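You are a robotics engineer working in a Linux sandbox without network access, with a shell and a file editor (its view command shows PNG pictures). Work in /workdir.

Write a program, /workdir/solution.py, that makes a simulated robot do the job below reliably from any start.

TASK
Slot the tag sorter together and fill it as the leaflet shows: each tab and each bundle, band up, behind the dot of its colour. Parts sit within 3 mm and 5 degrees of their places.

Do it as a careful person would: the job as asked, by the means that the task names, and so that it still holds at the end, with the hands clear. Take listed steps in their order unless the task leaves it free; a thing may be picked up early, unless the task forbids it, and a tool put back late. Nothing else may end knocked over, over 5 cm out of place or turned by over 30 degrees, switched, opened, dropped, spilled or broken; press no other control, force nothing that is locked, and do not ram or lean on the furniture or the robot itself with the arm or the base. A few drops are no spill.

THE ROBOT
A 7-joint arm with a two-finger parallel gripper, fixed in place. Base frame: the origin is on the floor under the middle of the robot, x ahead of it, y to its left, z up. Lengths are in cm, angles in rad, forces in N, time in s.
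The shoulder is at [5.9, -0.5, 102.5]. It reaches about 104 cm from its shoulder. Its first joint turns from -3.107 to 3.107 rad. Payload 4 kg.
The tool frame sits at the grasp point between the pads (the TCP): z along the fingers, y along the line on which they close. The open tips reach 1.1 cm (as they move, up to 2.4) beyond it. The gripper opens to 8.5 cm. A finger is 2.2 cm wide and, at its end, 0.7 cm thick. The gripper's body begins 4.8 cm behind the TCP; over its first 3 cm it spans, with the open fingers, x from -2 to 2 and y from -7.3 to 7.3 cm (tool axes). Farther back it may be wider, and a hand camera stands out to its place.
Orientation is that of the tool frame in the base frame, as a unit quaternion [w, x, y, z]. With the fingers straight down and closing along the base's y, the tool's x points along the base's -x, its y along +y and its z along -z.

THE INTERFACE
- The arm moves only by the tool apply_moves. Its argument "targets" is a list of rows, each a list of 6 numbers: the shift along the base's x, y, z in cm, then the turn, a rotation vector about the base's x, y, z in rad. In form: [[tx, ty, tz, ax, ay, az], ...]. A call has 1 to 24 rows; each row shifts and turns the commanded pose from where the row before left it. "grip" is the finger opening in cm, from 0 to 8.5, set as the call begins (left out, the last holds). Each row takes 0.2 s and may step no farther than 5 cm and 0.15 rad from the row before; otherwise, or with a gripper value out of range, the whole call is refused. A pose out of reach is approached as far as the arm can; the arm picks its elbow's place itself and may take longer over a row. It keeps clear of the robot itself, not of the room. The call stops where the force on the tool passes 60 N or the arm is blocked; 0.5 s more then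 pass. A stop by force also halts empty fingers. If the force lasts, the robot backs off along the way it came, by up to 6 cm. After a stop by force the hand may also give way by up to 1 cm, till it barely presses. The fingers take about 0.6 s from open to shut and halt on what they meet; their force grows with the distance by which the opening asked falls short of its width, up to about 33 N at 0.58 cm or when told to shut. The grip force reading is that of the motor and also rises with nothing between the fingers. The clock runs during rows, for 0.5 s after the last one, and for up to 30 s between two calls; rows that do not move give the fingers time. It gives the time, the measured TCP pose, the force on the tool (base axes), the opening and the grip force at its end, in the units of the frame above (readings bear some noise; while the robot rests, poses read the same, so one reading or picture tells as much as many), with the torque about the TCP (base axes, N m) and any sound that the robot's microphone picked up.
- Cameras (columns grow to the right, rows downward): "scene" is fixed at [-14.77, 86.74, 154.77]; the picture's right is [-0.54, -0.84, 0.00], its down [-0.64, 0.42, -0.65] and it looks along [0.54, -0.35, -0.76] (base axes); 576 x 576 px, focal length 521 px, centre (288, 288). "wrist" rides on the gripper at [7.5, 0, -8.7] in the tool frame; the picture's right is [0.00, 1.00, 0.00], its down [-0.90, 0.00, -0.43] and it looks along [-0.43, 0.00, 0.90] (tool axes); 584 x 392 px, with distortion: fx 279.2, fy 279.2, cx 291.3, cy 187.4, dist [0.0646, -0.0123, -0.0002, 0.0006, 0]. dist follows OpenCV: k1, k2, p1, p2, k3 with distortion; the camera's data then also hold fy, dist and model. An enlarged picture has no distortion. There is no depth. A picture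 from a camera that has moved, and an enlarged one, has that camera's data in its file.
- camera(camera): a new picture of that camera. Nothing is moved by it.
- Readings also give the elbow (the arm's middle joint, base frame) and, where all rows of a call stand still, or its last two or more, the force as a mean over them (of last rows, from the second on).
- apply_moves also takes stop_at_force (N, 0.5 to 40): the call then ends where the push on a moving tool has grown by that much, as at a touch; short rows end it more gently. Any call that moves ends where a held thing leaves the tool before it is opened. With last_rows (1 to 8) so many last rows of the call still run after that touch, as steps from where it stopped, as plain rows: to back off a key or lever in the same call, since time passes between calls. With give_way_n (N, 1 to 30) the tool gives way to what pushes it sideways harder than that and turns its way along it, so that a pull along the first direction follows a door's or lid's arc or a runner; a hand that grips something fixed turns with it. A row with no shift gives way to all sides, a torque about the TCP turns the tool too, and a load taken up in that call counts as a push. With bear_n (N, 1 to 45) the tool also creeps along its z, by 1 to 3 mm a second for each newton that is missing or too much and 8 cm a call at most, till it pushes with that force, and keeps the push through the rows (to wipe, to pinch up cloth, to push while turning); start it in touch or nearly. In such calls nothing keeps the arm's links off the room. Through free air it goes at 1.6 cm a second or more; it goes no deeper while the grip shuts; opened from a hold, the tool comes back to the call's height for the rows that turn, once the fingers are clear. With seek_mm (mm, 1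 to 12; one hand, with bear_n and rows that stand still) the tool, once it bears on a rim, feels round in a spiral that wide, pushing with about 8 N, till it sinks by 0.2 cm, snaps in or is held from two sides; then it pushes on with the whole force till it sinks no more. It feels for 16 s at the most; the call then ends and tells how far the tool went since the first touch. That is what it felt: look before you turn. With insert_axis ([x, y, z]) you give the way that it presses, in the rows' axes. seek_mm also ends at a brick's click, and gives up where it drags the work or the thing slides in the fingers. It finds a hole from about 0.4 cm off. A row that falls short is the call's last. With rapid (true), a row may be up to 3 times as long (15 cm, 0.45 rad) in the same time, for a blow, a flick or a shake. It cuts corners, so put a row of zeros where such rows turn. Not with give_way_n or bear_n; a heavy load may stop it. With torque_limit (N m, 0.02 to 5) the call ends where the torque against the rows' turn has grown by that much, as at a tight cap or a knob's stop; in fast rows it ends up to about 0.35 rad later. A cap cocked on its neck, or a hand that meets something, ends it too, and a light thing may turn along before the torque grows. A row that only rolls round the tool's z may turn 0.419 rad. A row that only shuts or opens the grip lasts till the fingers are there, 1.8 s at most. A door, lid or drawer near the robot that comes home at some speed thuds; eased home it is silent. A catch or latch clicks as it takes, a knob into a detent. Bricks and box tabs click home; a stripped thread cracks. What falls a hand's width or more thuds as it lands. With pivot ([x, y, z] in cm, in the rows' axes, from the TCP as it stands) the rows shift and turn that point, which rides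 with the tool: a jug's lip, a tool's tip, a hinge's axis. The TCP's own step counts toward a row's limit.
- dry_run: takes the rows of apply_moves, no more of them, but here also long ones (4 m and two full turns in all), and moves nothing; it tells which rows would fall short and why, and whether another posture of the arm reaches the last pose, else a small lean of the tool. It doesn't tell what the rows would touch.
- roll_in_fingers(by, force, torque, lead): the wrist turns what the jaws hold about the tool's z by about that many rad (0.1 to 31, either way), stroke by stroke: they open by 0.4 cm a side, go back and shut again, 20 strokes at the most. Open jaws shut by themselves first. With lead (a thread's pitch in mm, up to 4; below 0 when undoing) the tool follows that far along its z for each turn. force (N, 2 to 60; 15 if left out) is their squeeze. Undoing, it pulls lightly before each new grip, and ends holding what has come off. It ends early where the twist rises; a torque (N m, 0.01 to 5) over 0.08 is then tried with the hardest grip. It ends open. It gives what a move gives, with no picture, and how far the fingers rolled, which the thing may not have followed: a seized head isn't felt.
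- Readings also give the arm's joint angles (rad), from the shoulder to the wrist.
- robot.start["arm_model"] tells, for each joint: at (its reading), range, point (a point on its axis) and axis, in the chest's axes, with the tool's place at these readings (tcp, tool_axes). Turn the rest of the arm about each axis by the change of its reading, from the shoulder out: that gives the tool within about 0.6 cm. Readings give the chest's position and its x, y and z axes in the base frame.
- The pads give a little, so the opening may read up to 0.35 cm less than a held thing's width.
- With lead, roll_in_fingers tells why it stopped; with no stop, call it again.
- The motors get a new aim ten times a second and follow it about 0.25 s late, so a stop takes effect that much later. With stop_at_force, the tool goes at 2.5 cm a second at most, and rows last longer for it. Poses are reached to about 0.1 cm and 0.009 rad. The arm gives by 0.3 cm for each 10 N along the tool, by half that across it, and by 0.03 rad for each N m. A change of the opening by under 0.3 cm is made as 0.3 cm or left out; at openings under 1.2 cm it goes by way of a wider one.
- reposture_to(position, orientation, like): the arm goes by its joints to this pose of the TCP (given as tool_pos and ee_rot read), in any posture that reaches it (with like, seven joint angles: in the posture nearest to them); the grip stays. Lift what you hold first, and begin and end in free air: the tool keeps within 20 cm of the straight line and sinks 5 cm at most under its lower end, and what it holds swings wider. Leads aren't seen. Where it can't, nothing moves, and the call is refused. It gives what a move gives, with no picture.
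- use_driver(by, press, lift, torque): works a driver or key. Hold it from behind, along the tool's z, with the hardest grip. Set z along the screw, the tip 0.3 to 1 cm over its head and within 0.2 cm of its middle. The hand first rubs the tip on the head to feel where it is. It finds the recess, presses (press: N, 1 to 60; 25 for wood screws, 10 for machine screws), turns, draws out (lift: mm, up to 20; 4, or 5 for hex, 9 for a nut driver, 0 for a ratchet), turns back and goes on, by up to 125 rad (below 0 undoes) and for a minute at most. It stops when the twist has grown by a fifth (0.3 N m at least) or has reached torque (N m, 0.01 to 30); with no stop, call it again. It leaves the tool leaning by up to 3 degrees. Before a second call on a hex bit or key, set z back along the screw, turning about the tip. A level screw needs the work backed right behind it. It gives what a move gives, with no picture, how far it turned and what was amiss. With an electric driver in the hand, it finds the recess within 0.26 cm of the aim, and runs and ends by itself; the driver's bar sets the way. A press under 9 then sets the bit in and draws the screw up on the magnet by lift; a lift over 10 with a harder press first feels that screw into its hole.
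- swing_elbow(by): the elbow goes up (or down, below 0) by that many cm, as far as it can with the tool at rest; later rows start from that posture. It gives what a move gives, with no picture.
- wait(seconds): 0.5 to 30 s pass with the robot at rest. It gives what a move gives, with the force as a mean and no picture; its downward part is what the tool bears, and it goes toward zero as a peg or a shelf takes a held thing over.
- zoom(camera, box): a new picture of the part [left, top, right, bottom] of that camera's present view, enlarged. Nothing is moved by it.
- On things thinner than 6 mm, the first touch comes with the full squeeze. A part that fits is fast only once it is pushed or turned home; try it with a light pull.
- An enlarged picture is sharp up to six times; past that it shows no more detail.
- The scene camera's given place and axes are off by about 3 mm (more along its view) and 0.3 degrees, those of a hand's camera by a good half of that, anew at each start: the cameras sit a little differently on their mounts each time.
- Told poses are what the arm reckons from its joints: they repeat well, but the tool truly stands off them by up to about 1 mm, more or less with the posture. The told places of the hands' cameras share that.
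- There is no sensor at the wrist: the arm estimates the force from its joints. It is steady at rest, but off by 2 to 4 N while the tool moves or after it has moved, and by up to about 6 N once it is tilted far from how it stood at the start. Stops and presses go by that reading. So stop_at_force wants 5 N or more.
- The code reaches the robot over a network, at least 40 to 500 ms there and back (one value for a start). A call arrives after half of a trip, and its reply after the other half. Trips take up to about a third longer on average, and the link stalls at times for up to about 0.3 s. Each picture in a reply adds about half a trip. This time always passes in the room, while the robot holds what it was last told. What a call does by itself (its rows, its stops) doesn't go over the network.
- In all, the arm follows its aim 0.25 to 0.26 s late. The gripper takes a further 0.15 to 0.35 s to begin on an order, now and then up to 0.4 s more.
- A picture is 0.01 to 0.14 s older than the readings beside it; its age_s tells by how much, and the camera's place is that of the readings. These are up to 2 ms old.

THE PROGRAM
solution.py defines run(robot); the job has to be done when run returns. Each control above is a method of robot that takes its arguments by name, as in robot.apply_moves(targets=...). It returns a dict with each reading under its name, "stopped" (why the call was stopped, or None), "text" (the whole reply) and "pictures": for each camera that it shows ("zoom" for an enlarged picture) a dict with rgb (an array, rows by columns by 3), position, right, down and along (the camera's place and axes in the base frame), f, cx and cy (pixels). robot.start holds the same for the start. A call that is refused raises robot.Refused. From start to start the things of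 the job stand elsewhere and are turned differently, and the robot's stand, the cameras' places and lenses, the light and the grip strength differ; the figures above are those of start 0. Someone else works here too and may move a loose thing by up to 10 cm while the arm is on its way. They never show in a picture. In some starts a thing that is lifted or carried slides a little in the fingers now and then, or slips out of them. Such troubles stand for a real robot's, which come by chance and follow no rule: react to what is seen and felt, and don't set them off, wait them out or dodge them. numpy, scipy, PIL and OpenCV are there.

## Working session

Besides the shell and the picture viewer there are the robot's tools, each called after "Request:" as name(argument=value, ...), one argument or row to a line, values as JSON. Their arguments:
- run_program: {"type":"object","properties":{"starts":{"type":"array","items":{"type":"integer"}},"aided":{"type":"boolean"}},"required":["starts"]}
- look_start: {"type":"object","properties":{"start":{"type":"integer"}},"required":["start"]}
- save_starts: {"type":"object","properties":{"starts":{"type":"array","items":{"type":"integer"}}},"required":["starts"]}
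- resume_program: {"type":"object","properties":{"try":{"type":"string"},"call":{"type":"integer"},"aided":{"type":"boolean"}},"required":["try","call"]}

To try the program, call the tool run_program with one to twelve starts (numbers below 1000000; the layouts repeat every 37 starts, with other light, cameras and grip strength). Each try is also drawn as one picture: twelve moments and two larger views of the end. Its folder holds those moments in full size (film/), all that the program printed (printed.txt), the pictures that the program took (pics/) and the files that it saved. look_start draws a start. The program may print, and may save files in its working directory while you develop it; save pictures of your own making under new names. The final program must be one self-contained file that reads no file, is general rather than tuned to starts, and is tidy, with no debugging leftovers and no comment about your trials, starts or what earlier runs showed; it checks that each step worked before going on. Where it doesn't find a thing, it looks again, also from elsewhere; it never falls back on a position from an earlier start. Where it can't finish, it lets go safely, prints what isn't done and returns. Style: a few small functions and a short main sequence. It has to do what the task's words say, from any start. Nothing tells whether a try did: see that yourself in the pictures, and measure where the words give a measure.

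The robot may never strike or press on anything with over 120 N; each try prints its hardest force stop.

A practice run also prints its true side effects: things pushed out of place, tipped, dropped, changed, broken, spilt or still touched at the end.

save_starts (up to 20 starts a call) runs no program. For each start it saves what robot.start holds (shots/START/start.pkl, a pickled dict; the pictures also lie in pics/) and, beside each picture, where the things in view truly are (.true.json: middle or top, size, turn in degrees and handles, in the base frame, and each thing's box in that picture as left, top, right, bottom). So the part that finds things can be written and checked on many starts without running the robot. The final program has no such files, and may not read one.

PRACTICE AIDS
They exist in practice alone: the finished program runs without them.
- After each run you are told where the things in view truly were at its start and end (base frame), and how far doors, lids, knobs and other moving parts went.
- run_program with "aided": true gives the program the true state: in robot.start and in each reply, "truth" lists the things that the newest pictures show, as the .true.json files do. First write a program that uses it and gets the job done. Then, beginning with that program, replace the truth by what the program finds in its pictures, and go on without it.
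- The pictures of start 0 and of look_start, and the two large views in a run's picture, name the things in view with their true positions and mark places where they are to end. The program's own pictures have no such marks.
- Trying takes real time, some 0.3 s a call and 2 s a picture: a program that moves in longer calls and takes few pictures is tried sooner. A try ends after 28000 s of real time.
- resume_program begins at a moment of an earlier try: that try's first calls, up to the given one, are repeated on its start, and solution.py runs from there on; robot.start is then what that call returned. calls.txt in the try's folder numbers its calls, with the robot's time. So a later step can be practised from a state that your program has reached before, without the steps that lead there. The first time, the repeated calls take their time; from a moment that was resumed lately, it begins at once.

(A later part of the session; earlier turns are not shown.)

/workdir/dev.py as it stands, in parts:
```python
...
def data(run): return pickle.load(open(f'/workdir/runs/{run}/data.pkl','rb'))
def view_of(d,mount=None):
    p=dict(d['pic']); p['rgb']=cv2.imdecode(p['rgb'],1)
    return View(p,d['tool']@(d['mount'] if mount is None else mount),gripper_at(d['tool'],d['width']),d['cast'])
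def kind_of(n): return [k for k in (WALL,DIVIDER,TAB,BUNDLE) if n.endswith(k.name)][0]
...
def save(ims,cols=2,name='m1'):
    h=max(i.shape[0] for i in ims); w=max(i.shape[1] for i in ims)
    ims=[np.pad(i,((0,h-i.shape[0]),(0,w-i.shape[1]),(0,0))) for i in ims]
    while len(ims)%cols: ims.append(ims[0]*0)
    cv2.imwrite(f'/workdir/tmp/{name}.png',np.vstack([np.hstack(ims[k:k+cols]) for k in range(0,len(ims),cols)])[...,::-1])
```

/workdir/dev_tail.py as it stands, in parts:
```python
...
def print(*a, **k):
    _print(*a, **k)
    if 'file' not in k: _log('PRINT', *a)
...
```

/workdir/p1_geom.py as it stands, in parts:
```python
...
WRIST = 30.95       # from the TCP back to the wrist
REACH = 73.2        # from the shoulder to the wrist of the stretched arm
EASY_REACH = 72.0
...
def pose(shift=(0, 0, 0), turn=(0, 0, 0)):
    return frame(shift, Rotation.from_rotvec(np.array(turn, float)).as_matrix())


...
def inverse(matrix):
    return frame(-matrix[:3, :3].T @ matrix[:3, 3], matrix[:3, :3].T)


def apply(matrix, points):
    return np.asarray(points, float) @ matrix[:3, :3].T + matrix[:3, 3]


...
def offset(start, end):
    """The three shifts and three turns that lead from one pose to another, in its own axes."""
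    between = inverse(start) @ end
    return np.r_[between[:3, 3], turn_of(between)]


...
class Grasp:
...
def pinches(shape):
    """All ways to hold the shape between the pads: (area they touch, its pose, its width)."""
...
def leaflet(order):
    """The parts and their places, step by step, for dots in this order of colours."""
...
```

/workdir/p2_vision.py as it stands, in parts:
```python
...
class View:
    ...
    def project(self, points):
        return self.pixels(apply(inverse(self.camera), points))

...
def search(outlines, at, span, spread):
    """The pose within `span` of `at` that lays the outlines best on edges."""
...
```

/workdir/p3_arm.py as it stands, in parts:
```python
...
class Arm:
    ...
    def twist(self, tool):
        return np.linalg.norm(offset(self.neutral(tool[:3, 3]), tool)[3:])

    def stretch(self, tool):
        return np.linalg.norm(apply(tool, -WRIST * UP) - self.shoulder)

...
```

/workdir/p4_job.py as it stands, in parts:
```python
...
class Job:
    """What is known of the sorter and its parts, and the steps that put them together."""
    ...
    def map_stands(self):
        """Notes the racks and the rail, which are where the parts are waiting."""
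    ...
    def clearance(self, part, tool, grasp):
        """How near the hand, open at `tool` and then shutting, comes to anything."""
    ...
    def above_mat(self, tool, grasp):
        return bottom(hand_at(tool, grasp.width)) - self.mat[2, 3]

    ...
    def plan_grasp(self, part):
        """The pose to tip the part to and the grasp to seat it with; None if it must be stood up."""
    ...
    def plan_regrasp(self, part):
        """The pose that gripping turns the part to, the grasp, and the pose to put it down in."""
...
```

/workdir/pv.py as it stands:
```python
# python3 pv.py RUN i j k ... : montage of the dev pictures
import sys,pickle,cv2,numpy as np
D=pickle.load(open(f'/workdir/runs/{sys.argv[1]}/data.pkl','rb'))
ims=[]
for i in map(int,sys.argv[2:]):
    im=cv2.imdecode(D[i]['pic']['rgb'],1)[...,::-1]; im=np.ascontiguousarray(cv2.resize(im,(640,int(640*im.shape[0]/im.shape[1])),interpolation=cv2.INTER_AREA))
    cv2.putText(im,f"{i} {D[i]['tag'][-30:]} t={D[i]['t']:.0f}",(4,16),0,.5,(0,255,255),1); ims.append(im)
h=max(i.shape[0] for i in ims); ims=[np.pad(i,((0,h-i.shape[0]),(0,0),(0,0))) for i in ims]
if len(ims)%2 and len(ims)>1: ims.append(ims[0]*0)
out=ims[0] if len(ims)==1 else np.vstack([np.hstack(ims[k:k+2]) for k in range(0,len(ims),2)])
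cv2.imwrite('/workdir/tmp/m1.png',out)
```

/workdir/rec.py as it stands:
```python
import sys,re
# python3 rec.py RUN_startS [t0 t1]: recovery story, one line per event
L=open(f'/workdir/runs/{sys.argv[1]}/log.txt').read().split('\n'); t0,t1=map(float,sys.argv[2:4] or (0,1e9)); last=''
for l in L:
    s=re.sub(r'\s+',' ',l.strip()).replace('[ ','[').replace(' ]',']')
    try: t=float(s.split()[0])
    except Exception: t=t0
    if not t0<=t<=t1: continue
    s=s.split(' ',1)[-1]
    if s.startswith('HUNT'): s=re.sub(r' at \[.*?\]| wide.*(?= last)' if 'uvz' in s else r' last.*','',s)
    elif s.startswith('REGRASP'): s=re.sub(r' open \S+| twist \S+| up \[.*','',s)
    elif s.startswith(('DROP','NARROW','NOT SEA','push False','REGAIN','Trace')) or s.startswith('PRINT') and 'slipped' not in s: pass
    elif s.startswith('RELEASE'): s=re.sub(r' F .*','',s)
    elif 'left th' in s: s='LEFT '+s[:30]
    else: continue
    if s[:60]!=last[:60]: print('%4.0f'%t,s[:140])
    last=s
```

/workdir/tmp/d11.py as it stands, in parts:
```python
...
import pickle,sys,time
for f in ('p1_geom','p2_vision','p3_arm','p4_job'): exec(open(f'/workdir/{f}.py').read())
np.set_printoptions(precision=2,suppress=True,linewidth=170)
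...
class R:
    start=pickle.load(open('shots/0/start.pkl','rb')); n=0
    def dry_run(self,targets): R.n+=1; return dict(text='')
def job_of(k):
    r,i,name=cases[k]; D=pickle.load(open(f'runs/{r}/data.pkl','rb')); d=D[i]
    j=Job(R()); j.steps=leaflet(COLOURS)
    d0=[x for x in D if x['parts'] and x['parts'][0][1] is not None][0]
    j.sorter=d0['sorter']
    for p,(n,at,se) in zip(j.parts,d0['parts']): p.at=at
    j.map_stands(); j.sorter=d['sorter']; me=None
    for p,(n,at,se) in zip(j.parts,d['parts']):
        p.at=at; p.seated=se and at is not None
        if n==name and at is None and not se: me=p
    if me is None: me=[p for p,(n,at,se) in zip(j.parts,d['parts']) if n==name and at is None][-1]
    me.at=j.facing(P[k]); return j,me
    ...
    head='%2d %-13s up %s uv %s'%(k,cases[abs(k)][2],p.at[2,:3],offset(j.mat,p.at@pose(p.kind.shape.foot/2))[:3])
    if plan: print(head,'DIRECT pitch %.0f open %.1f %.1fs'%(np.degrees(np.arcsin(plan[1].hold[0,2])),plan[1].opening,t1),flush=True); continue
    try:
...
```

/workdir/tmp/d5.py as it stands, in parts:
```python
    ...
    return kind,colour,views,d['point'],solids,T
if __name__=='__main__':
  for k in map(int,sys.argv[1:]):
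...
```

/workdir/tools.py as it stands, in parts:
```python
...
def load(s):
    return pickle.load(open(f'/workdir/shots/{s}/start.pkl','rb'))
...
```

```bash
cd /workdir && python3 rec.py 020_start28 | cut -c1-150 | grep -v "^ *[0-9]* HUNT.*uvz" | tail -60
```

```text
 268 DROP divider at [-26.85 -4.24 13.2]
 389 REGRASP w 5.6 skew 0.6 tilt 36->30 area 0.90 to uvz [-24.8 -9.49 2.63]
 414 PRINT divider: the fingers did not close on its faces
 554 PRINT divider: the fingers cannot get at it
 667 REGRASP w 7.0 skew 0.0 tilt 10->15 area 1.24 to uvz [-30. 8. 2.8]
 692 RELEASE truth divider [0.03 0.04 0.03] 0
 846 PRINT divider: the fingers cannot get at it
1002 PRINT divider: the fingers cannot get at it
1159 REGRASP w 5.6 skew 0.0 tilt 45->45 area 0.75 to uvz [-24.8 -9.49 2.66]
1190 RELEASE truth divider [0.02 -0.08 -0.06] 90
1254 REGRASP w 7.0 skew 0.0 tilt 46->45 area 0.79 to uvz [-24. 8. 2.8]
1283 RELEASE truth divider [-0.03 -0.24 0.] 0
1394 DROP green tab at [3.2 -3.68 10.73]
1582 REGRASP w 3.2 skew 0.6 tilt 1->0 area 0.44 to uvz [-33.52 -9.48 2.02]
1600 PRINT purple tab: the fingers did not close on its faces
1722 REGRASP w 3.2 skew 0.3 tilt 1->0 area 0.44 to uvz [-24.82 -0.69 2.02]
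1733 PRINT purple tab: the fingers did not close on its faces
1855 REGRASP w 3.2 skew 0.3 tilt 1->0 area 0.44 to uvz [-33.45 -0.7 2.02]
1865 PRINT purple tab: the fingers did not close on its faces
1945 DROP red tab at [3.08 -3.41 10.7]
2085 REGRASP w 3.0 skew 0.0 tilt 28->30 area 1.07 to uvz [-24.83 -5.11 2.15]
2109 RELEASE truth red size tab [0.09 -0.07 0.09] 90
2174 PRINT green tab: the fingers cannot get at it
2302 PRINT green tab: the fingers cannot get at it
2432 REGRASP w 3.0 skew 0.0 tilt 29->60 area 0.96 to uvz [-18. 14. 1.6]
2456 RELEASE truth red size tab [0.05 0.01 0.16] 178
2521 REGRASP w 3.2 skew 0.6 tilt 1->0 area 0.44 to uvz [-33.45 -0.7 2.02]
2535 PRINT purple tab: the fingers did not close on its faces
2656 REGRASP w 3.2 skew 0.6 tilt 1->0 area 0.44 to uvz [-33.45 -0.7 2.02]
2672 PRINT purple tab: the fingers did not close on its faces
2793 REGRASP w 3.2 skew 0.6 tilt 1->0 area 0.44 to uvz [-33.52 -9.48 2.02]
2808 PRINT purple tab: the fingers did not close on its faces
2934 REGRASP w 3.0 skew 0.0 tilt 60->30 area 1.91 to uvz [-24.8 -9.49 2.67]
2960 RELEASE truth red size tab [-0.06 -0.06 0.21] 87
3028 REGRASP w 3.0 skew 0.0 tilt 0->0 area 0.44 to uvz [-24.82 -0.69 2.02]
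3047 PRINT green tab: the fingers did not close on its faces
3166 PRINT green tab: the fingers cannot get at it
3298 PRINT green tab: the fingers cannot get at it
3428 REGRASP w 3.0 skew 0.0 tilt 26->15 area 1.30 to uvz [-24.83 -5.11 2.34]
3452 RELEASE truth red size tab [0.12 -0.08 0.] 90
3519 REGRASP w 3.0 skew 0.0 tilt 46->45 area 0.80 to uvz [-30. 11. 1.6]
3550 RELEASE truth red size tab [-0.12 -0.22 0.05] 1
3618 REGRASP w 3.2 skew 0.0 tilt 1->0 area 0.44 to uvz [-24.82 -0.69 2.02]
3637 PRINT purple tab: the fingers did not close on its faces
3855 PRINT green tab: the fingers cannot get at it
3991 REGRASP w 3.0 skew 0.0 tilt 2->0 area 0.44 to uvz [-24.82 -0.69 2.02]
4011 PRINT green tab: the fingers did not close on its faces
4135 PRINT green tab: the fingers cannot get at it
4277 PRINT purple tab: the fingers cannot get at it
4413 PRINT purple tab: the fingers cannot get at it
4486 PRINT Stopped: gave up on the green tab
4492 PRINT Not in place: green tab, purple tab, blue bundle, yellow bundle, red bundle, green bundle, purple bundle
```

```bash
cd /workdir && awk '$1>=521 && $1<=575' runs/020_start27/log.txt | cut -c1-200; awk '$1>=1250 && $1<=1290' runs/020_start28/log.txt | cut -c1-200; python3 pv.py 020_start27 79 81 120 133
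```

```text
 525.7     dry no
 525.7     dry no
 525.7     dry no
 525.7     dry no
 525.7     dry no
 525.7     dry no
 525.7     dry no
 525.7     dry no
 525.7     dry no
 525.7     dry no
 525.7     dry no
 525.7     dry no
 525.7     dry no
 525.7     dry no
 525.7     dry no
 525.7     dry no
 525.7    REGRASP w 7.0 open 8.0 skew 0.0 tilt 45->45 twist 2.6->1.4 area 0.69 to uvz [30.  11.   2.8] up [0. 0. 1.]
 549.0    took w 6.99 pitch 45 roll 0.0 truth divider [ 0.02 -0.03  0.05] 90
 565.6     fit see_hold pic 81 [ 0.    0.01 -0.01  6.49 -0.   -0.07] q 1.00
 565.6    hold truth divider [ 0.07 -0.28  0.06] 0
 569.2     RELEASE truth divider [ 0.07 -0.28  0.05] 7 F [0.5, 0.9, 1.7]
1254.5     dry no
1254.5     dry no
1254.5     dry no
1254.5    REGRASP w 7.0 open 8.0 skew 0.0 tilt 46->45 twist 0.9->1.9 area 0.79 to uvz [-24.    8.    2.8] up [0. 0. 1.]
1266.8    took w 7.0 pitch -45 roll -0.3 truth divider [ 0.11 -0.05  0.01] 90
1279.9     fit see_hold pic 190 [-0.   -0.01 -0.08  0.29  0.03  0.  ] q 0.94
1279.9    hold truth divider [ 0.03 -0.22  0.02] 1
1282.6     RELEASE truth divider [-0.03 -0.24  0.  ] 0 F [-3.5, -3.4, 3.4]
```

View /workdir/tmp/m1.png

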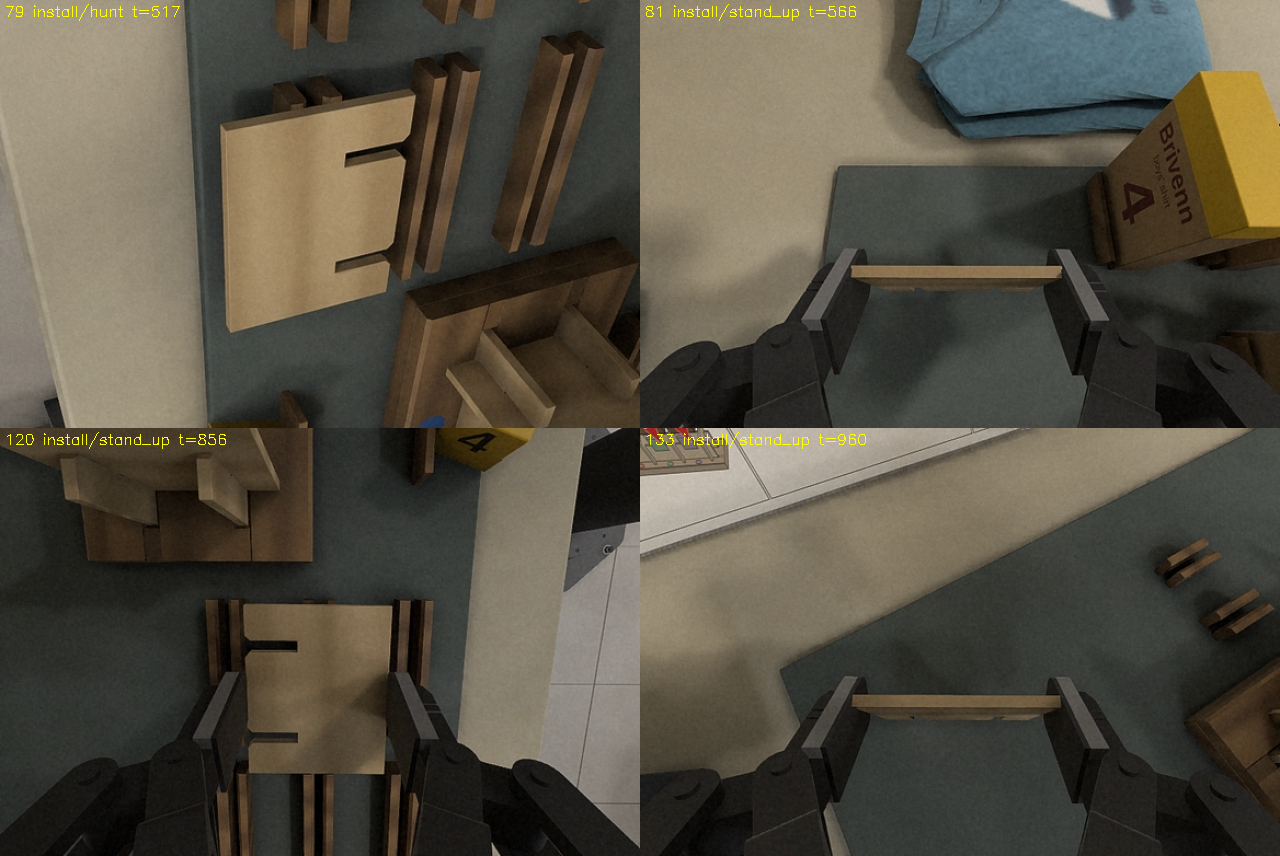

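```bash
cd /workdir && for r in runs/019_* runs/020_*; do grep -B2 "RELEASE" $r/log.txt | grep -v "^--" | sed -E 's/ +/ /g; s/F \[.*//; s/fit see_hold pic//' | cut -d' ' -f3- | paste - - - | cut -c1-190 ; done
```

```text
180 [ 0. 0.01 -0.03 0.63 0. -0. ] q 1.00	truth blue size tab [-0.09 0.02 0.11] 1	truth blue size tab [-0.03 0.06 0.12] 1 
221 [-0. -0.23 0.17 -1.02 -0. -0.01] q 0.87	truth divider [-8.33 -0.76 -9.76] 0	truth divider [-8.45 -2.67 -9.67] 0 
258 [-0. 0.06 -0.13 0.75 -0. 0. ] q 0.97	truth yellow size tab [-0.01 -0.22 0.01] 179	truth yellow size tab [ 0.04 -0.23 0.06] 179 
271 [ 0.01 0.13 -0.18 1.47 -0.02 0. ] q 0.99	truth yellow size tab [-0.44 -6.69 -1.15] 180	truth yellow size tab [-0.37 -6.59 0.15] 180 
284 [-0.01 -0.06 -0.03 2.22 -0.01 0. ] q 0.97	truth green size tab [ 0.02 -0.05 0.08] 1	truth green size tab [ 0.04 -0.06 0.08] 1 
 110 [ 0.01 0.17 -0.11 1.09 -0. 0. ] q 0.61	hold truth green size tab [ 0.04 -0.18 0.05] 9	RELEASE truth green size tab [ 0.1 -0.18 0.07] 8 
 129 [-0.38 0.2 0.01 0.01 0.01 1.11] q 0.89	hold truth divider [ 8.75 0.59 -5.26] 0	RELEASE truth divider [ 8.4 2.64 -5.27] 0 
160 [ 0.08 -0.06 -0.01 0.01 -0. 0.23] q 0.94	truth blue size tab [-0.08 0.07 0.1 ] 90	truth blue size tab [-0.11 0.16 0.01] 90 
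173 [ 0.01 0.07 -0.02 -0.18 -0.01 -0. ] q 1.00	truth divider [15.08 -4.14 1.35] 0	truth divider [15.02 -4.13 2.91] 0 
200 [ 0. 0.07 0. -0.31 -0. 0. ] q 0.97	truth blue size tab [-0.04 -0.02 -0.07] 0	truth blue size tab [-0.01 -0.09 -0.07] 0 
291 [-0.02 -0.13 0.02 0.31 -0.01 0.02] q 0.99	truth divider [ -4.09 -14.96 -1.47] 0	truth divider [ -4.15 -15.11 0.02] 0 
316 [-0.01 -0.08 0.07 -0.6 0.04 0. ] q 1.00	truth blue tag bundle [-0.02 0.07 -0.07] 1	truth blue tag bundle [-0.01 0.12 -0.14] 1 
 94 [-0. -0.06 0.01 2.45 0. 0. ] q 0.76	hold truth green size tab [ 0.06 -0.02 -0.02] 88	RELEASE truth green size tab [ 0.01 0.03 -0. ] 90 
 107 [-0.01 0.06 -0.12 -3.06 0.02 -0. ] q 0.82	hold truth green size tab [-0.02 0.02 0.09] 1	RELEASE truth green size tab [0.04 0.01 0.04] 4 
 60 [ 0.05 0.02 0. 0.01 -0.02 -0.01] q 1.00	hold truth divider [-0.04 -0.03 -0.04] 90	RELEASE truth divider [-0.07 0.02 0.03] 90 
 81 [ 0. 0.01 -0.01 6.49 -0. -0.07] q 1.00	hold truth divider [ 0.07 -0.28 0.06] 0	RELEASE truth divider [ 0.07 -0.28 0.05] 7 
 94 [-0.02 -0.03 0.02 -0.03 -0.09 -0.43] q 0.89	hold truth divider [0.06 0.1 0.1 ] 90	RELEASE truth divider [-0.02 0.02 0.03] 90 
 107 [ 0. 0.03 -0.01 5.84 0. 0.12] q 1.00	hold truth divider [ 0.09 -0.36 0.08] 0	RELEASE truth divider [ 0.04 -0.32 0.08] 6 
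 120 [ 0.07 0.03 0.01 -0.01 -0.08 0.33] q 0.92	hold truth divider [ 0.05 -0.04 -0.01] 90	RELEASE truth divider [0. 0.02 0. ] 90 
 133 [ 0. -0.01 -0.03 6.21 -0. -0.06] q 1.00	hold truth divider [ 0. -0.36 0.09] 0	RELEASE truth divider [ 0.06 -0.27 0.06] 6 
170 [-0. 0.04 -0. 0.01 0.04 0.1 ] q 0.95	truth divider [0.01 0.05 0.01] 90	truth divider [ 0.08 0.06 -0.03] 90 
 102 [-0.01 -0.05 0.01 0.39 0.02 -0. ] q 0.77	hold truth divider [0.04 0.05 0.02] 0	RELEASE truth divider [0.03 0.04 0.03] 0 
177 [ 0.05 0.08 -0.01 -0. -0.01 -0.57] q 0.99	truth divider [ 0.07 -0.12 0.06] 90	truth divider [ 0.02 -0.08 -0.06] 90 
190 [-0. -0.01 -0.08 0.29 0.03 0. ] q 0.94	truth divider [ 0.03 -0.22 0.02] 1	truth divider [-0.03 -0.24 0. ] 0 
327 [-0. 0.01 -0.07 1.07 0.01 -0. ] q 0.84	truth red size tab [ 0.1 -0.05 0.07] 89	truth red size tab [ 0.09 -0.07 0.09] 90 
388 [-0. -0.06 -0.13 -1.04 -0. -0.01] q 1.00	truth red size tab [ 0.03 -0.02 0.19] 179	truth red size tab [0.05 0.01 0.16] 178 
473 [ 0. -0.06 -0.06 2.06 -0.01 0. ] q 0.81	truth red size tab [-0.05 -0.11 0.21] 89	truth red size tab [-0.06 -0.06 0.21] 87 
558 [-0. 0.03 0.02 0.43 -0. -0. ] q 0.77	truth red size tab [ 0.11 -0.14 0.05] 89	truth red size tab [ 0.12 -0.08 0. ] 90 
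571 [ 0. 0.17 -0.06 -0.13 -0. 0. ] q 0.93	truth red size tab [-0.15 -0.23 0.06] 1	truth red size tab [-0.12 -0.22 0.05] 1 
```

```bash
cd /workdir && grep -h "HUNT.*tab.*uvz" runs/020_start28/log.txt | sed -E 's/ +/ /g; s/at \[[^]]*\]//; s/wide \[[^]]*\]//' | awk 'NR<=14' | cut -c1-150; cat tmp/d13.py
```

```text
1457.4 HUNT green tab  pic 218 -> uvz [ 3.7 -7.21 0.44] up [-0.01 -1. -0. ]  last [0.79 0.64 0.74 0.6 ]
1576.4 HUNT purple tab  pic 240 -> uvz [-0.56 -6.87 0.44] up [ 0. -1. -0.01]  last [0.72 0.67 0.69 0.57]
1658.9 HUNT purple tab  pic 252 -> uvz [-0.54 -6.87 0.46] up [ 0.01 -1. -0.01]  last [0.68 0.53 0.7 0.7 ]
1716.3 HUNT purple tab  pic 264 -> uvz [-0.5 -6.89 0.46] up [0. 1. 0.02]  last [0.71 0.62 0.68 0.68]
1791.2 HUNT purple tab  pic 276 -> uvz [-0.51 -6.88 0.47] up [0.01 1. 0.01]  last [0.7 0.6 0.67 0.66]
1848.9 HUNT purple tab  pic 288 -> uvz [-0.53 -6.85 0.49] up [ 0.01 -1. -0.01]  last [0.71 0.64 0.68 0.59]
1922.5 HUNT purple tab  pic 300 -> uvz [-0.41 -6.85 0.45] up [ 0. -1. -0.01]  last [0.69 0.62 0.72 0.62]
2015.7 HUNT red tab  pic 314 -> uvz [ 8.33 -5.39 1.62] up [-0.01 -0.5 -0.87]  last [0.64 0.66 0.7 0.59]
2080.9 HUNT red tab  pic 326 -> uvz [ 8.34 -5.35 1.65] up [ 0. -0.53 -0.85]  last [0.66 0.53 0.6 0.6 ]
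2168.5 HUNT green tab  pic 339 -> uvz [ 3.7 -7.24 0.45] up [ 0.01 -1. -0.01]  last [0.77 0.49 0.69 0.65]
2240.7 HUNT green tab  pic 351 -> uvz [ 3.71 -7.22 0.46] up [ 0.01 -1. -0.02]  last [0.75 0.57 0.67 0.65]
2296.7 HUNT green tab  pic 363 -> uvz [ 3.7 -7.25 0.44] up [-0. -1. -0.03]  last [0.73 0.55 0.67 0.59]
2368.9 HUNT green tab  pic 375 -> uvz [ 3.7 -7.23 0.46] up [-0. -1. -0.02]  last [0.76 0.51 0.68 0.48]
2427.1 HUNT red tab  pic 387 -> uvz [-24.78 -5.28 1.64] up [0. 1. 0.02]  last [0.74 0.62 0.71 0.58]
exec(open('dev.py').read())
import re
def show(part,at,W,C,solids):
    sh=part.kind.shape; m=pose(sh.foot/2); out=[]
    for k in (range(4) if part.kind is TAB else (0,2)):
        g=at@m@pose(turn=(0,k*np.pi/2,0))@inverse(m)
        q,a=fit_freely(part,g,W+C,solids); out.append('up%.1f q %.2f mW %.2f mC %.2f'%(a[2,2],q,marks_share(sh,a,W,solids),marks_share(sh,a,C,solids)))
    return ' | '.join(out)
if sys.argv[1]=='run':
  r=sys.argv[2]; D=data(r)
  for l in open(f'runs/{r}/log.txt'):
    m=re.search(r'HUNT (.*) at \[(.*?)\] pic (\d+) -> uvz',l)
    if m and int(m[3])<int(sys.argv[3]):
        i=int(m[3]); d=D[i]; V=[view_of(x) for x in D[i-11:i+1]]; n=m[1]; part=Part(kind_of(n),HERE,n.split()[0] if ' ' in n else '')
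        uv=np.array(re.search(r'uvz \[(.*?)\]',l)[1].split(),float); S=raised(d['sorter'],-1.8); c=apply(S,uv)
        solids=[(BASE,d['sorter'])]+[(kind_of(n).shape,at) for n,at,se in d['parts'] if at is not None and (se or kind_of(n) is not part.kind or np.linalg.norm(at[:2,3]-c[:2])>3)]
        F=find_fallen(part,V[:6],S@pose((*uv[:2],0)),solids,np.random.default_rng(0)); at=min((a for q,a in F),key=lambda a:np.linalg.norm(apply(a,part.kind.shape.foot/2)-c))
        print(i,show(part,at,V[:6],V[6:],solids),flush=True)
else:
  sys.argv=['','']; exec(open('tmp/d10.py').read())
  for k in (2,6,8,14,15,19,20,9,16,17):
    part,views,c,solids=case(k); print(k,part,show(part,P[k],views,[],solids).replace(' mC 0.40',''),flush=True)
```

```bash
cd /workdir && cat > tmp/crop.py <<'E'
# crops round the fallen part: python3 tmp/crop.py RUN "name" lastpic...
exec(open('dev.py').read())
D=data(sys.argv[1]); ims=[]
for a in sys.argv[2:]:
    name,i=a.split(':'); i=int(i)
    at=[at for n,at,se in D[i+1]['parts'] if n==name][0]; sh=kind_of(name).shape
    for d in D[i-5:i+1]:
        v=view_of(d); p=v.project(apply(at,sh.foot/2)); 
        im=cv2.getRectSubPix(v.rgb.astype(np.uint8),(140,140),tuple(map(float,p))); ims.append(cv2.resize(im,(210,210),interpolation=cv2.INTER_CUBIC))
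print(v.rgb.shape,v.focal)
save(ims,6)
E
python3 tmp/crop.py 020_start28 "green tab:218" "purple tab:240" "red tab:326" "red tab:387"
```

```text
(391, 584, 3) 843.9
```

View /workdir/tmp/m1.png

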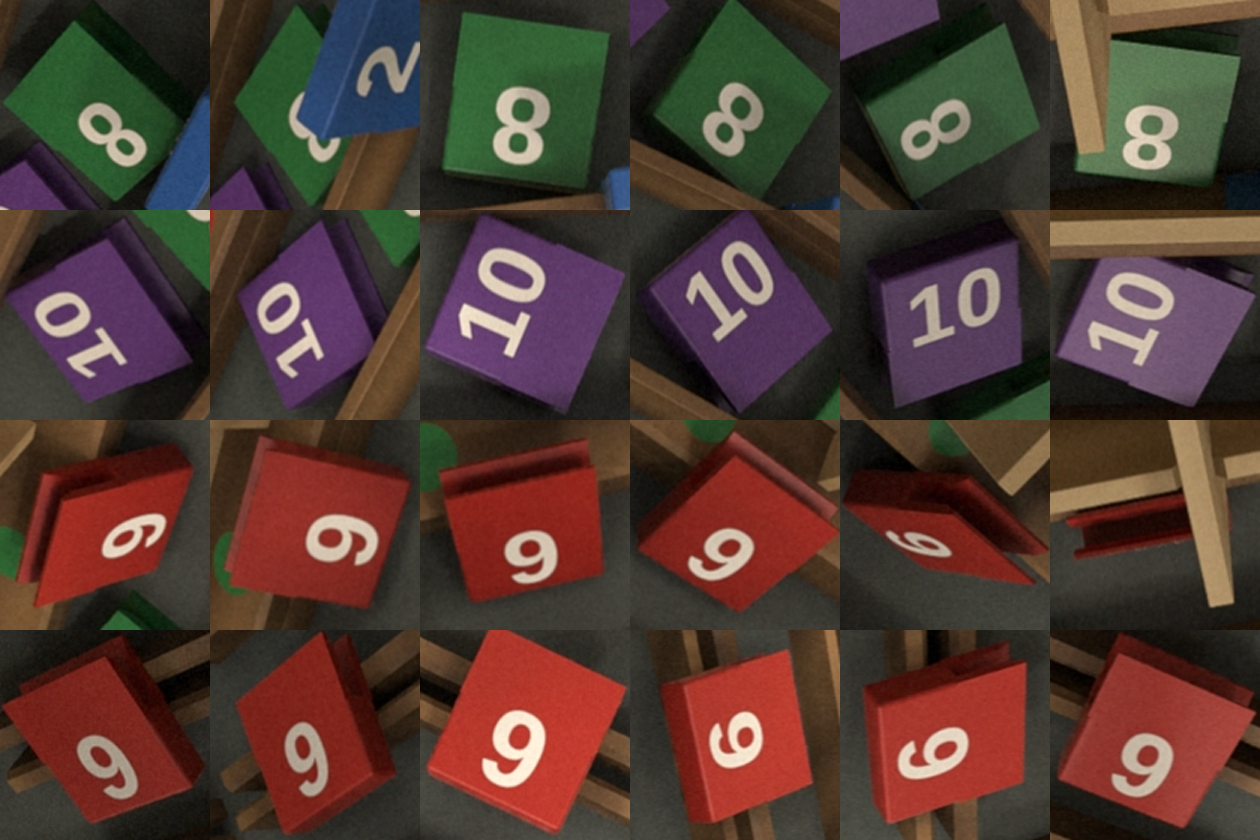

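```bash
cd /workdir && awk '($1>=1576 && $1<=1602)||($1>=1716 && $1<=1735)||($1>=3020 && $1<=3050)' runs/020_start28/log.txt | grep -v "dry no" | cut -c1-220; grep -n "" runs/020_start28/calls.txt | awk -F'[ :]+' '1' | sed -n '1,3p' | cut -c1-200; python3 pv.py 020_start28 231 243 255 267
```

```text
1576.4   HUNT purple tab at [ 1.31 -7.62] pic 240 -> uvz [-0.56 -6.87  0.44] up [ 0.   -1.   -0.01] wide [0.94 0.94 0.79] last [0.72 0.67 0.69 0.57]
1576.4   STAND_UP purple tab
1582.3    REGRASP w 3.2 open 5.3 skew 0.6 tilt 1->0 twist 0.2->0.9 area 0.44 to uvz [-33.52  -9.48   2.02] up [ 0. -1.  0.]
1599.6   PRINT purple tab: the fingers did not close on its faces
1716.3   HUNT purple tab at [-0.54 -6.87] pic 264 -> uvz [-0.5  -6.89  0.46] up [0.   1.   0.02] wide [0.95 0.95 0.94] last [0.71 0.62 0.68 0.68]
1716.3   STAND_UP purple tab
1722.3    REGRASP w 3.2 open 4.9 skew 0.3 tilt 1->0 twist 0.1->2.0 area 0.44 to uvz [-24.82  -0.69   2.02] up [0. 1. 0.]
1733.0   PRINT purple tab: the fingers did not close on its faces
3023.3   HUNT green tab at [ 3.7  -7.23] pic 485 -> uvz [ 3.7  -7.23  0.47] up [ 0.01 -1.   -0.  ] wide [0.91 0.91 0.91] last [0.67 0.48 0.69 0.6 ]
3023.3   STAND_UP green tab
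3028.4    REGRASP w 3.0 open 4.0 skew 0.0 tilt 0->0 twist 0.2->0.4 area 0.44 to uvz [-24.82  -0.69   2.02] up [ 0. -1.  0.]
3046.9   PRINT green tab: the fingers did not close on its faces
1:1 2.8 s apply_moves
2:2 5.5 s apply_moves
3:3 5.6 s camera
```

View /workdir/tmp/m1.png

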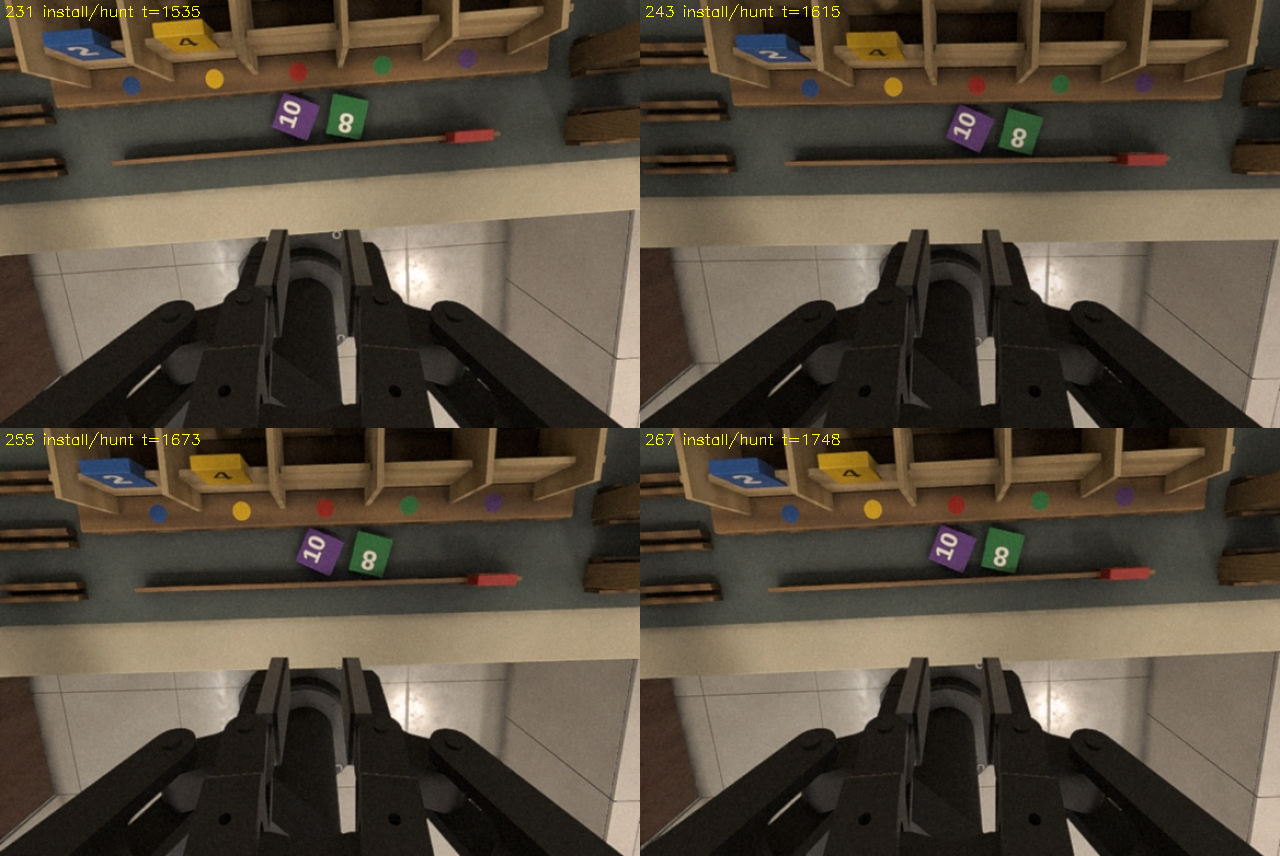

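```bash
cd /workdir && cat > tmp/e1.py <<'E'
# offline planner: python3 tmp/e1.py RUN:pic:name ...
import pickle,sys,time,os
for f in ('p1_geom','p2_vision','p3_arm','p4_job'): exec(open(f'/workdir/{f}.py').read())
np.set_printoptions(precision=2,suppress=True,linewidth=170)
class R:
    start=pickle.load(open('shots/0/start.pkl','rb')); n=0
    def dry_run(self,targets): R.n+=1; return dict(text='')
_C={}
def job_of(r,i,name):
    if r not in _C: _C.clear(); _C[r]=pickle.load(open(f'runs/{r}/data.pkl','rb'))
    D=_C[r]; d=D[i+1]
    d0=[x for x in D if x['parts'] and x['parts'][0][1] is not None][0]
    j=Job(R()); j.steps=leaflet([n.split()[0] for n,_,_ in d0['parts'] if n.endswith('tab')]); j.sorter=d0['sorter']
    for p,(n,at,se) in zip(j.parts,d0['parts']): p.at=at
    j.map_stands(); j.sorter=d['sorter']
    for p,(n,at,se) in zip(j.parts,d['parts']): p.at=at; p.seated=se
    me=min((p for p in j.parts if str(p)==name and p.at is not None and not p.seated),key=lambda p:p.at[2,2])
    return j,me
def report(j,p):
    t=time.process_time(); plan=j.plan_grasp(p)
    head='%-10s up %s uv %s'%(p,p.at[2,:3],offset(j.mat,p.at@pose(p.kind.shape.foot/2))[:3])
    if plan: print(head,'DIRECT pitch %.0f open %.1f'%(np.degrees(np.arcsin(plan[1].hold[0,2])),plan[1].opening),flush=True); return
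    try:
        at,g,spot=j.plan_regrasp(p); tool=at@inverse(g.hold); dn=spot@inverse(g.hold)
        print(head,'w %.1f open %.1f tilt %.0f->%.0f twist %.1f->%.1f room %.2f'%(g.width,g.opening,np.degrees(np.arccos(-tool[2,2]*.99999)),np.degrees(np.arccos(-dn[2,2]*.99999)),j.arm.twist(tool),j.arm.twist(dn),j.clearance(p,tool,g)),'upright' if spot[2,2]>.9 else 'LYING',offset(j.mat,spot)[:2],'%.0fs'%(time.process_time()-t),flush=True)
        return spot
    except Trouble as e: print(head,e,'%.0fs'%(time.process_time()-t),flush=True)
if __name__=='__main__':
  for a in sys.argv[1:]:
    r,i,n=a.split(':'); report(*job_of(r,int(i),n))
E
cat > tmp/e2.py <<'E'
__name__='x'; exec(open('tmp/e1.py').read())
j,p=job_of('020_start26',70,'divider'); report(j,p)
print('shoulder',offset(j.mat,pose(j.arm.shoulder))[:3],'dist',np.linalg.norm(p.at[:2,3]-j.arm.shoulder[:2]), offset(j.mat,p.at))
shape=p.kind.shape; out={}
for area,hold,width in pinches(shape):
    tool=p.at@inverse(hold); g=Grasp(hold,width,width+1)
    if tool[2,2]>-.3 or j.above_mat(tool,g)<-.1: continue
    c=j.clearance(p,tool,g)
    if c>0:
        k=(width,round(np.degrees(np.arccos(-tool[2,2]))),tuple(np.round(tool[:3,2]@j.mat[:3,:3],1)))
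        out.setdefault(k,[]).append((round(c,2),round(j.arm.stretch(tool),1),area))
for k,v in out.items(): print(k,len(v),max(v),min(x[1] for x in v))
E
python3 tmp/e2.py; grep -c "dry no" runs/020_start26/log.txt
```

```text
divider    up [ 0.08  0.98 -0.2 ] uv [-24.12   1.83   1.11] the fingers cannot get at it 6s
shoulder [ 12.91 -63.19  28.03] dist 77.53844627907823 [-25.1    4.39   0.55   0.32  -2.22  -1.79]
(np.float64(7.0), 42, (np.float64(0.2), np.float64(-0.6), np.float64(-0.7))) 2 (np.float64(0.33), np.float64(97.2), np.float64(0.33)) 97.2
(np.float64(7.0), 27, (np.float64(0.1), np.float64(-0.4), np.float64(-0.9))) 2 (np.float64(0.06), np.float64(89.9), np.float64(0.56)) 89.9
(np.float64(7.0), 12, (np.float64(-0.0), np.float64(-0.2), np.float64(-1.0))) 4 (np.float64(0.06), np.float64(82.9), np.float64(0.38)) 82.0
(np.float64(7.0), 6, (np.float64(-0.1), np.float64(0.0), np.float64(-1.0))) 4 (np.float64(0.42), np.float64(75.7), np.float64(0.35)) 75.7
(np.float64(5.6), 36, (np.float64(-0.5), np.float64(-0.4), np.float64(-0.8))) 4 (np.float64(0.5), np.float64(79.5), np.float64(0.5)) 79.5
(np.float64(5.6), 22, (np.float64(-0.2), np.float64(-0.3), np.float64(-0.9))) 16 (np.float64(0.5), np.float64(80.3), np.float64(0.44)) 80.1
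(np.float64(5.6), 12, (np.float64(-0.0), np.float64(-0.2), np.float64(-1.0))) 34 (np.float64(0.5), np.float64(81.6), np.float64(0.32)) 80.8
(np.float64(5.6), 16, (np.float64(0.2), np.float64(-0.1), np.float64(-1.0))) 26 (np.float64(0.5), np.float64(83.1), np.float64(0.45)) 81.7
(np.float64(5.6), 28, (np.float64(0.5), np.float64(-0.0), np.float64(-0.9))) 14 (np.float64(0.5), np.float64(84.7), np.float64(0.44)) 83.6
0
```

```bash
cd /workdir && python3 - <<'E'
import re,glob,collections
S=collections.defaultdict(list)
for f in sorted(glob.glob('runs/019*/log.txt')+glob.glob('runs/020*/log.txt')):
    for l in open(f):
        m=re.search(r'HUNT (.*?) at .*?-> (.*?)wide \[(.*?)\]',l)
        if m and m[3].split(): S[m[1].split()[-1],bool(m[2].strip())].append(float(m[3].split()[0]))
for k,v in sorted(S.items()): print(k,len(v),sorted(v)[:8] if k[1] else sorted(v)[-14:])
E
python3 rec.py 020_start25 | cut -c1-150 | grep -n "blue bundle" | head -12
```

```text
('bundle', False) 14 [0.26, 0.36, 0.38, 0.39, 0.39, 0.4, 0.41, 0.44, 0.51, 0.52, 0.55, 0.6, 0.64, 0.65]
('bundle', True) 9 [0.87, 0.91, 0.94, 0.96, 0.96, 0.96, 0.96, 0.97]
('divider', False) 25 [0.72, 0.72, 0.72, 0.72, 0.72, 0.73, 0.73, 0.74, 0.76, 0.76, 0.76, 0.77, 0.77, 0.77]
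('divider', True) 71 [0.8, 0.87, 0.89, 0.89, 0.89, 0.89, 0.89, 0.89]
('tab', False) 2 [0.76, 0.8]
('tab', True) 83 [0.85, 0.86, 0.88, 0.9, 0.9, 0.91, 0.91, 0.91]
12:1082 DROP blue bundle at [26.82 -3.92 19.91]
13:1153 HUNT blue bundle pic 147 -> uvz [32.42 -10.22 2.6] up [0.01 1. 0.] last [0.42 0.36]
17:1376 HUNT blue bundle at [32.42 -10.22] pic 181 -> wide [0.51 0.48 0.45]
18:1413 HUNT blue bundle at [36.4 -12.32] pic 189 -> wide [0.41 0.28 0.25]
19:1488 HUNT blue bundle at [36. -7.] pic 211 -> wide [0.26 0.22 0.1]
20:1519 HUNT blue bundle at [18. -7.] pic 217 -> wide [0.55 0.51 0.43]
21:1547 HUNT blue bundle at [36. 11.] pic 223 -> wide [0.38 0.34 0.26]
22:1576 HUNT blue bundle at [18. 11.] pic 229 -> wide [0.65 0.65 -0.35]
23:1597 HUNT blue bundle at [0. -7.] pic 235 -> wide [0.6 0.6 0.56]
24:1621 HUNT blue bundle at [0. 11.] pic 241 -> wide [0.64 0.59 0.56]
25:1652 HUNT blue bundle at [-18. -7.] pic 247 -> wide [0.52 0.43 0.41]
26:1689 HUNT blue bundle at [-18. 11.] pic 253 -> wide [0.44 0.42 0.39]
```

```bash
cd /workdir && python3 rec.py 020_start25 1082 1380| cut -c1-170; python3 pv.py 020_start25 138 144 178 181
```

```text
1082 DROP blue bundle at [26.82 -3.92 19.91]
1153 HUNT blue bundle pic 147 -> uvz [32.42 -10.22 2.6] up [0.01 1. 0.] last [0.42 0.36]
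1175 DROP yellow bundle at [28.94 0.84 20.]
1252 HUNT yellow bundle pic 161 -> uvz [28.26 1.51 4.53] up [0. -0. 1.] last [0.65 0.46]
1323 HUNT yellow bundle pic 173 -> uvz [28.27 1.51 4.55] up [0. -0. 1.] last [0.71 0.4]
1376 HUNT blue bundle at [32.42 -10.22] pic 181 -> wide [0.51 0.48 0.45]
```

View /workdir/tmp/m1.png

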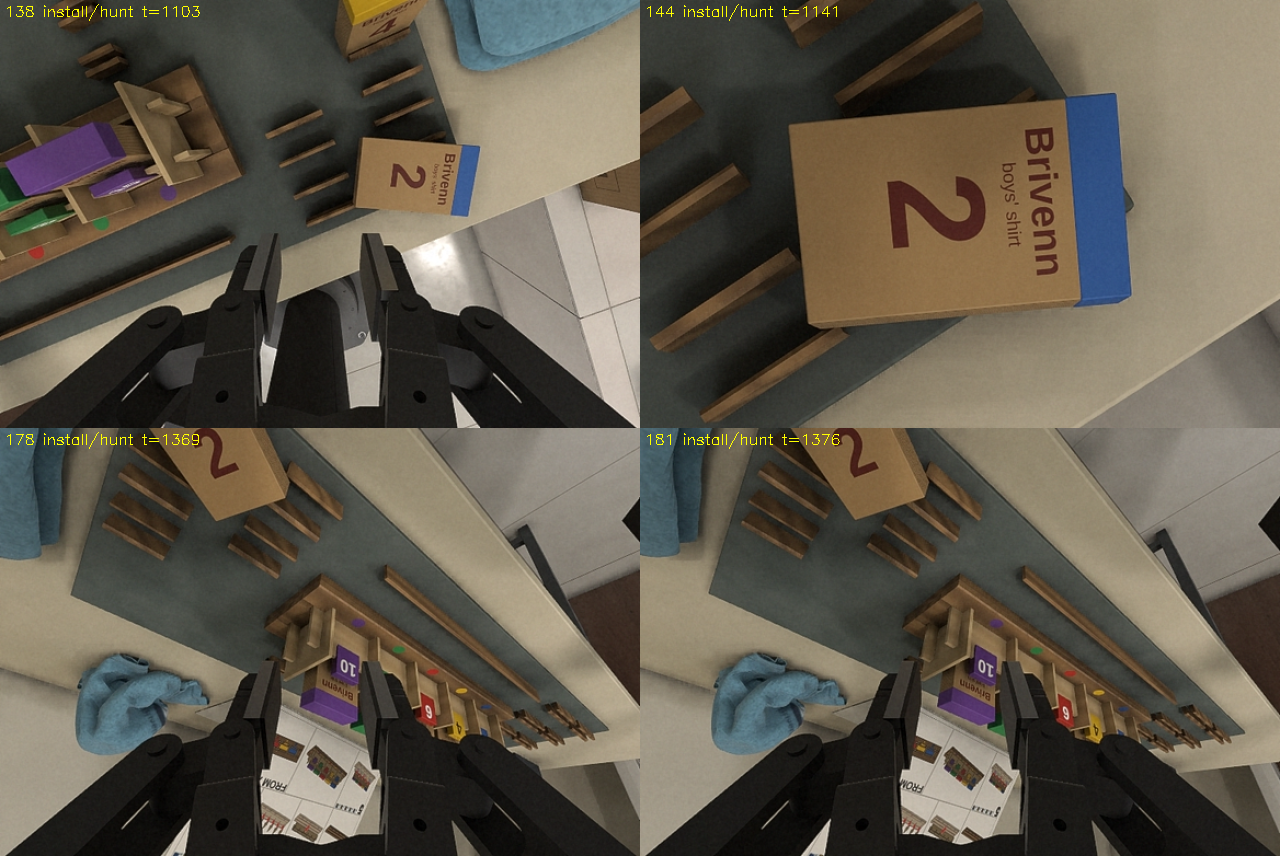

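```bash
cd /workdir && awk '($1>=1325 && $1<=1416)' runs/020_start25/log.txt | grep -v "dry no" | sed -E 's/ +/ /g' | cut -c1-250; python3 - <<'E'
exec(open('/workdir/dev.py').read())
D=data('020_start25')
for i in range(173,184): print(i,D[i]['tag'],D[i]['q'],D[i]['tool'][:3,3],D[i]['elbow'])
E
```

```text
1336.5 took w 2.0 pitch 0 roll -0.0 truth yellow tag bundle [-0.05 -0. -0.07] 0
1344.4 fit see_hold pic 174 [ 0.02 0. 0.78 0.05 -0.04 0.05] q 0.99
1344.4 hold truth yellow tag bundle [ 0.02 -0. -0.16] 0
1344.4 fit track pic 174 [-0. 0.02 0. -0. 0. 0.01] q 0.93
1346.2 trim [ 0.01 -0. 0. -0.05 0.08 -0.28]
1351.2 rows ['push_home', 'feel'] stopped in row 21: the force on the tool left [-0.04 -0.06 0.94] F [-1.0, -0.3, -0.1] w 2.0
1351.2 push True [ 0.04 -0.06 0.14 -0.05 -0.08 0.28] truth yellow tag bundle [-0.01 -0.05 -0.17] 0
1356.6 fit track pic 175 [ 0.03 -0.04 -0. -0. -0. -0.1 ] q 0.92
1356.6 fit confirm pic 175 [ 0. -0.1 0. -0.08 0.04 0.25] q 0.89
1356.6 INSTALL blue bundle
1362.7 rows ['install', 'hunt'] None out of reach, approached as far as the arm can: row 20 (row 20: joint 6, 7 at its end (1 i left [ 7.91 -5.85 -3.59] F [0.2, 1.3, 0.1] w 3.4
1365.2 rows ['install', 'hunt'] None out of reach, approached as far as the arm can: row 1 (row 1: joint 6, 7 at its end (1 is left [ 7.16 1.49 -1.57] F [0.3, 0.9, 0.0] w 3.4
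1367.8 rows ['install', 'hunt'] None out of reach, approached as far as the arm can: row 1 (row 1: joint 6, 7 at its end (1 is left [ 4.72 -1.24 -1.79] F [0.0, 0.0, -0.1] w 3.4
1370.2 rows ['install', 'hunt'] None out of reach, approached as far as the arm can: row 1 (row 1: joint 6, 7 at its end (1 is left [ 4.86 2.06 -0.45] F [0.4, -0.3, -0.2] w 3.4
1372.7 rows ['install', 'hunt'] None out of reach, approached as far as the arm can: row 1 (row 1: joint 6, 7 at its end (1 is left [-0.4 -3.52 0.82] F [0.9, -1.0, -0.6] w 3.4
1375.2 rows ['install', 'hunt'] None out of reach, approached as far as the arm can: row 1 (row 1: joint 6, 7 at its end (1 is left [ 2.53 -9.77 -1.02] F [1.0, -0.9, -0.6] w 3.4
1376.4 HUNT blue bundle at [ 32.42 -10.22] pic 181 -> wide [0.51 0.48 0.45] last [0.78 0.59]
1393.9 rows ['install', 'measure'] None out of reach, approached as far as the arm can: row 1 (row 1: joint 6, 7 at its end (1 is left [ 5.18 -4.58 0.7 ] F [0.5, -0.6, -1.1] w 3.4
1396.3 rows ['install', 'measure'] None out of reach, approached as far as the arm can: row 1 (row 1: joint 6, 7 at its end (1 is left [ 9.29 -6. -1.1 ] F [0.5, -0.8, -0.9] w 3.4
1397.5 fit measure pic 183 [ 0.1 -0.13 -0.05 -0.15 -0.01 -0.45] q 1.00
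1397.5 fit measure pic 183 [ 0.02 -0.03 -0.02 -0.06 -0.01 0.15] q 1.00
1399.1 rows ['install', 'hunt'] None out of reach, approached as far as the arm can: row 1 (row 1: joint 6, 7 at its end (1 is left [11.96 -7.12 -5.15] F [0.5, -0.8, -0.9] w 3.4
1401.6 rows ['install', 'hunt'] None out of reach, approached as far as the arm can: row 1 (row 1: joint 6, 7 at its end (1 is left [10.25 -0.03 -2.7 ] F [0.1, -0.2, -0.7] w 3.4
1404.0 rows ['install', 'hunt'] None out of reach, approached as far as the arm can: row 1 (row 1: joint 6, 7 at its end (1 is left [ 8.12 -2.92 -3.11] F [0.1, -0.4, -0.6] w 3.4
1406.5 rows ['install', 'hunt'] None out of reach, approached as far as the arm can: row 1 (row 1: joint 6, 7 at its end (1 is left [ 7.89 0.2 -1.52] F [0.9, -0.2, 0.0] w 3.4
1409.1 rows ['install', 'hunt'] None out of reach, approached as far as the arm can: row 1 (row 1: joint 6, 7 at its end (1 is left [ 3.35 -5.89 -0.6 ] F [0.8, -0.9, -0.1] w 3.4
1411.5 rows ['install', 'hunt'] None out of reach, approached as far as the arm can: row 1 (row 1: joint 6, 7 at its end (1 is left [ 7.1 -11.79 -2.69] F [1.0, -1.0, -0.1] w 3.4
1412.8 HUNT blue bundle at [ 36.4 -12.32] pic 189 -> wide [0.41 0.28 0.25] last [0.78 0.38]
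1412.8 SURVEY_VIEWS
173 install/hunt [0.344, 1.101, -0.297, 0.374, 0.25, 2.047, -0.056] [59.09 21.81 96.4 ] [41.41, 12.1, 121.7]
174 install/line_up [0.646, 0.663, -0.737, 1.477, 0.466, 1.18, 0.906] [29.67 43.92 93.29] [26.79, 14.79, 135.9]
175 install/inspect [0.593, 0.319, -0.644, 2.056, 0.689, 0.552, 0.63] [29.32 38.38 93.26] [17.0, 6.6, 142.6]
176 install/hunt [-0.44, 1.789, -2.56, 2.079, 1.389, 2.051, 3.063] [42.83 12.72 92.58] [42.51, -19.1, 93.72]
177 install/hunt [-0.44, 1.785, -2.559, 2.091, 1.391, 2.051, 3.058] [42.71 12.72 92.56] [42.49, -19.11, 93.91]
178 install/hunt [-0.438, 1.78, -2.557, 2.094, 1.388, 2.051, 3.058] [42.58 12.76 92.55] [42.62, -18.99, 94.12]
179 install/hunt [-0.438, 1.78, -2.557, 2.094, 1.388, 2.051, 3.058] [42.58 12.76 92.56] [42.62, -18.99, 94.12]
180 install/hunt [-0.435, 1.773, -2.553, 2.094, 1.384, 2.054, 3.058] [42.44 12.82 92.65] [42.72, -18.91, 94.4]
181 install/hunt [-0.435, 1.773, -2.553, 2.094, 1.384, 2.054, 3.058] [42.44 12.82 92.65] [42.8, -18.9, 94.4]
182 install/measure [-0.433, 1.773, -2.553, 2.094, 1.379, 2.053, 3.063] [42.35 12.88 92.65] [42.8, -18.9, 94.4]
183 install/measure [-0.433, 1.773, -2.553, 2.094, 1.379, 2.053, 3.063] [42.36 12.88 92.65] [42.8, -18.9, 94.4]
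```

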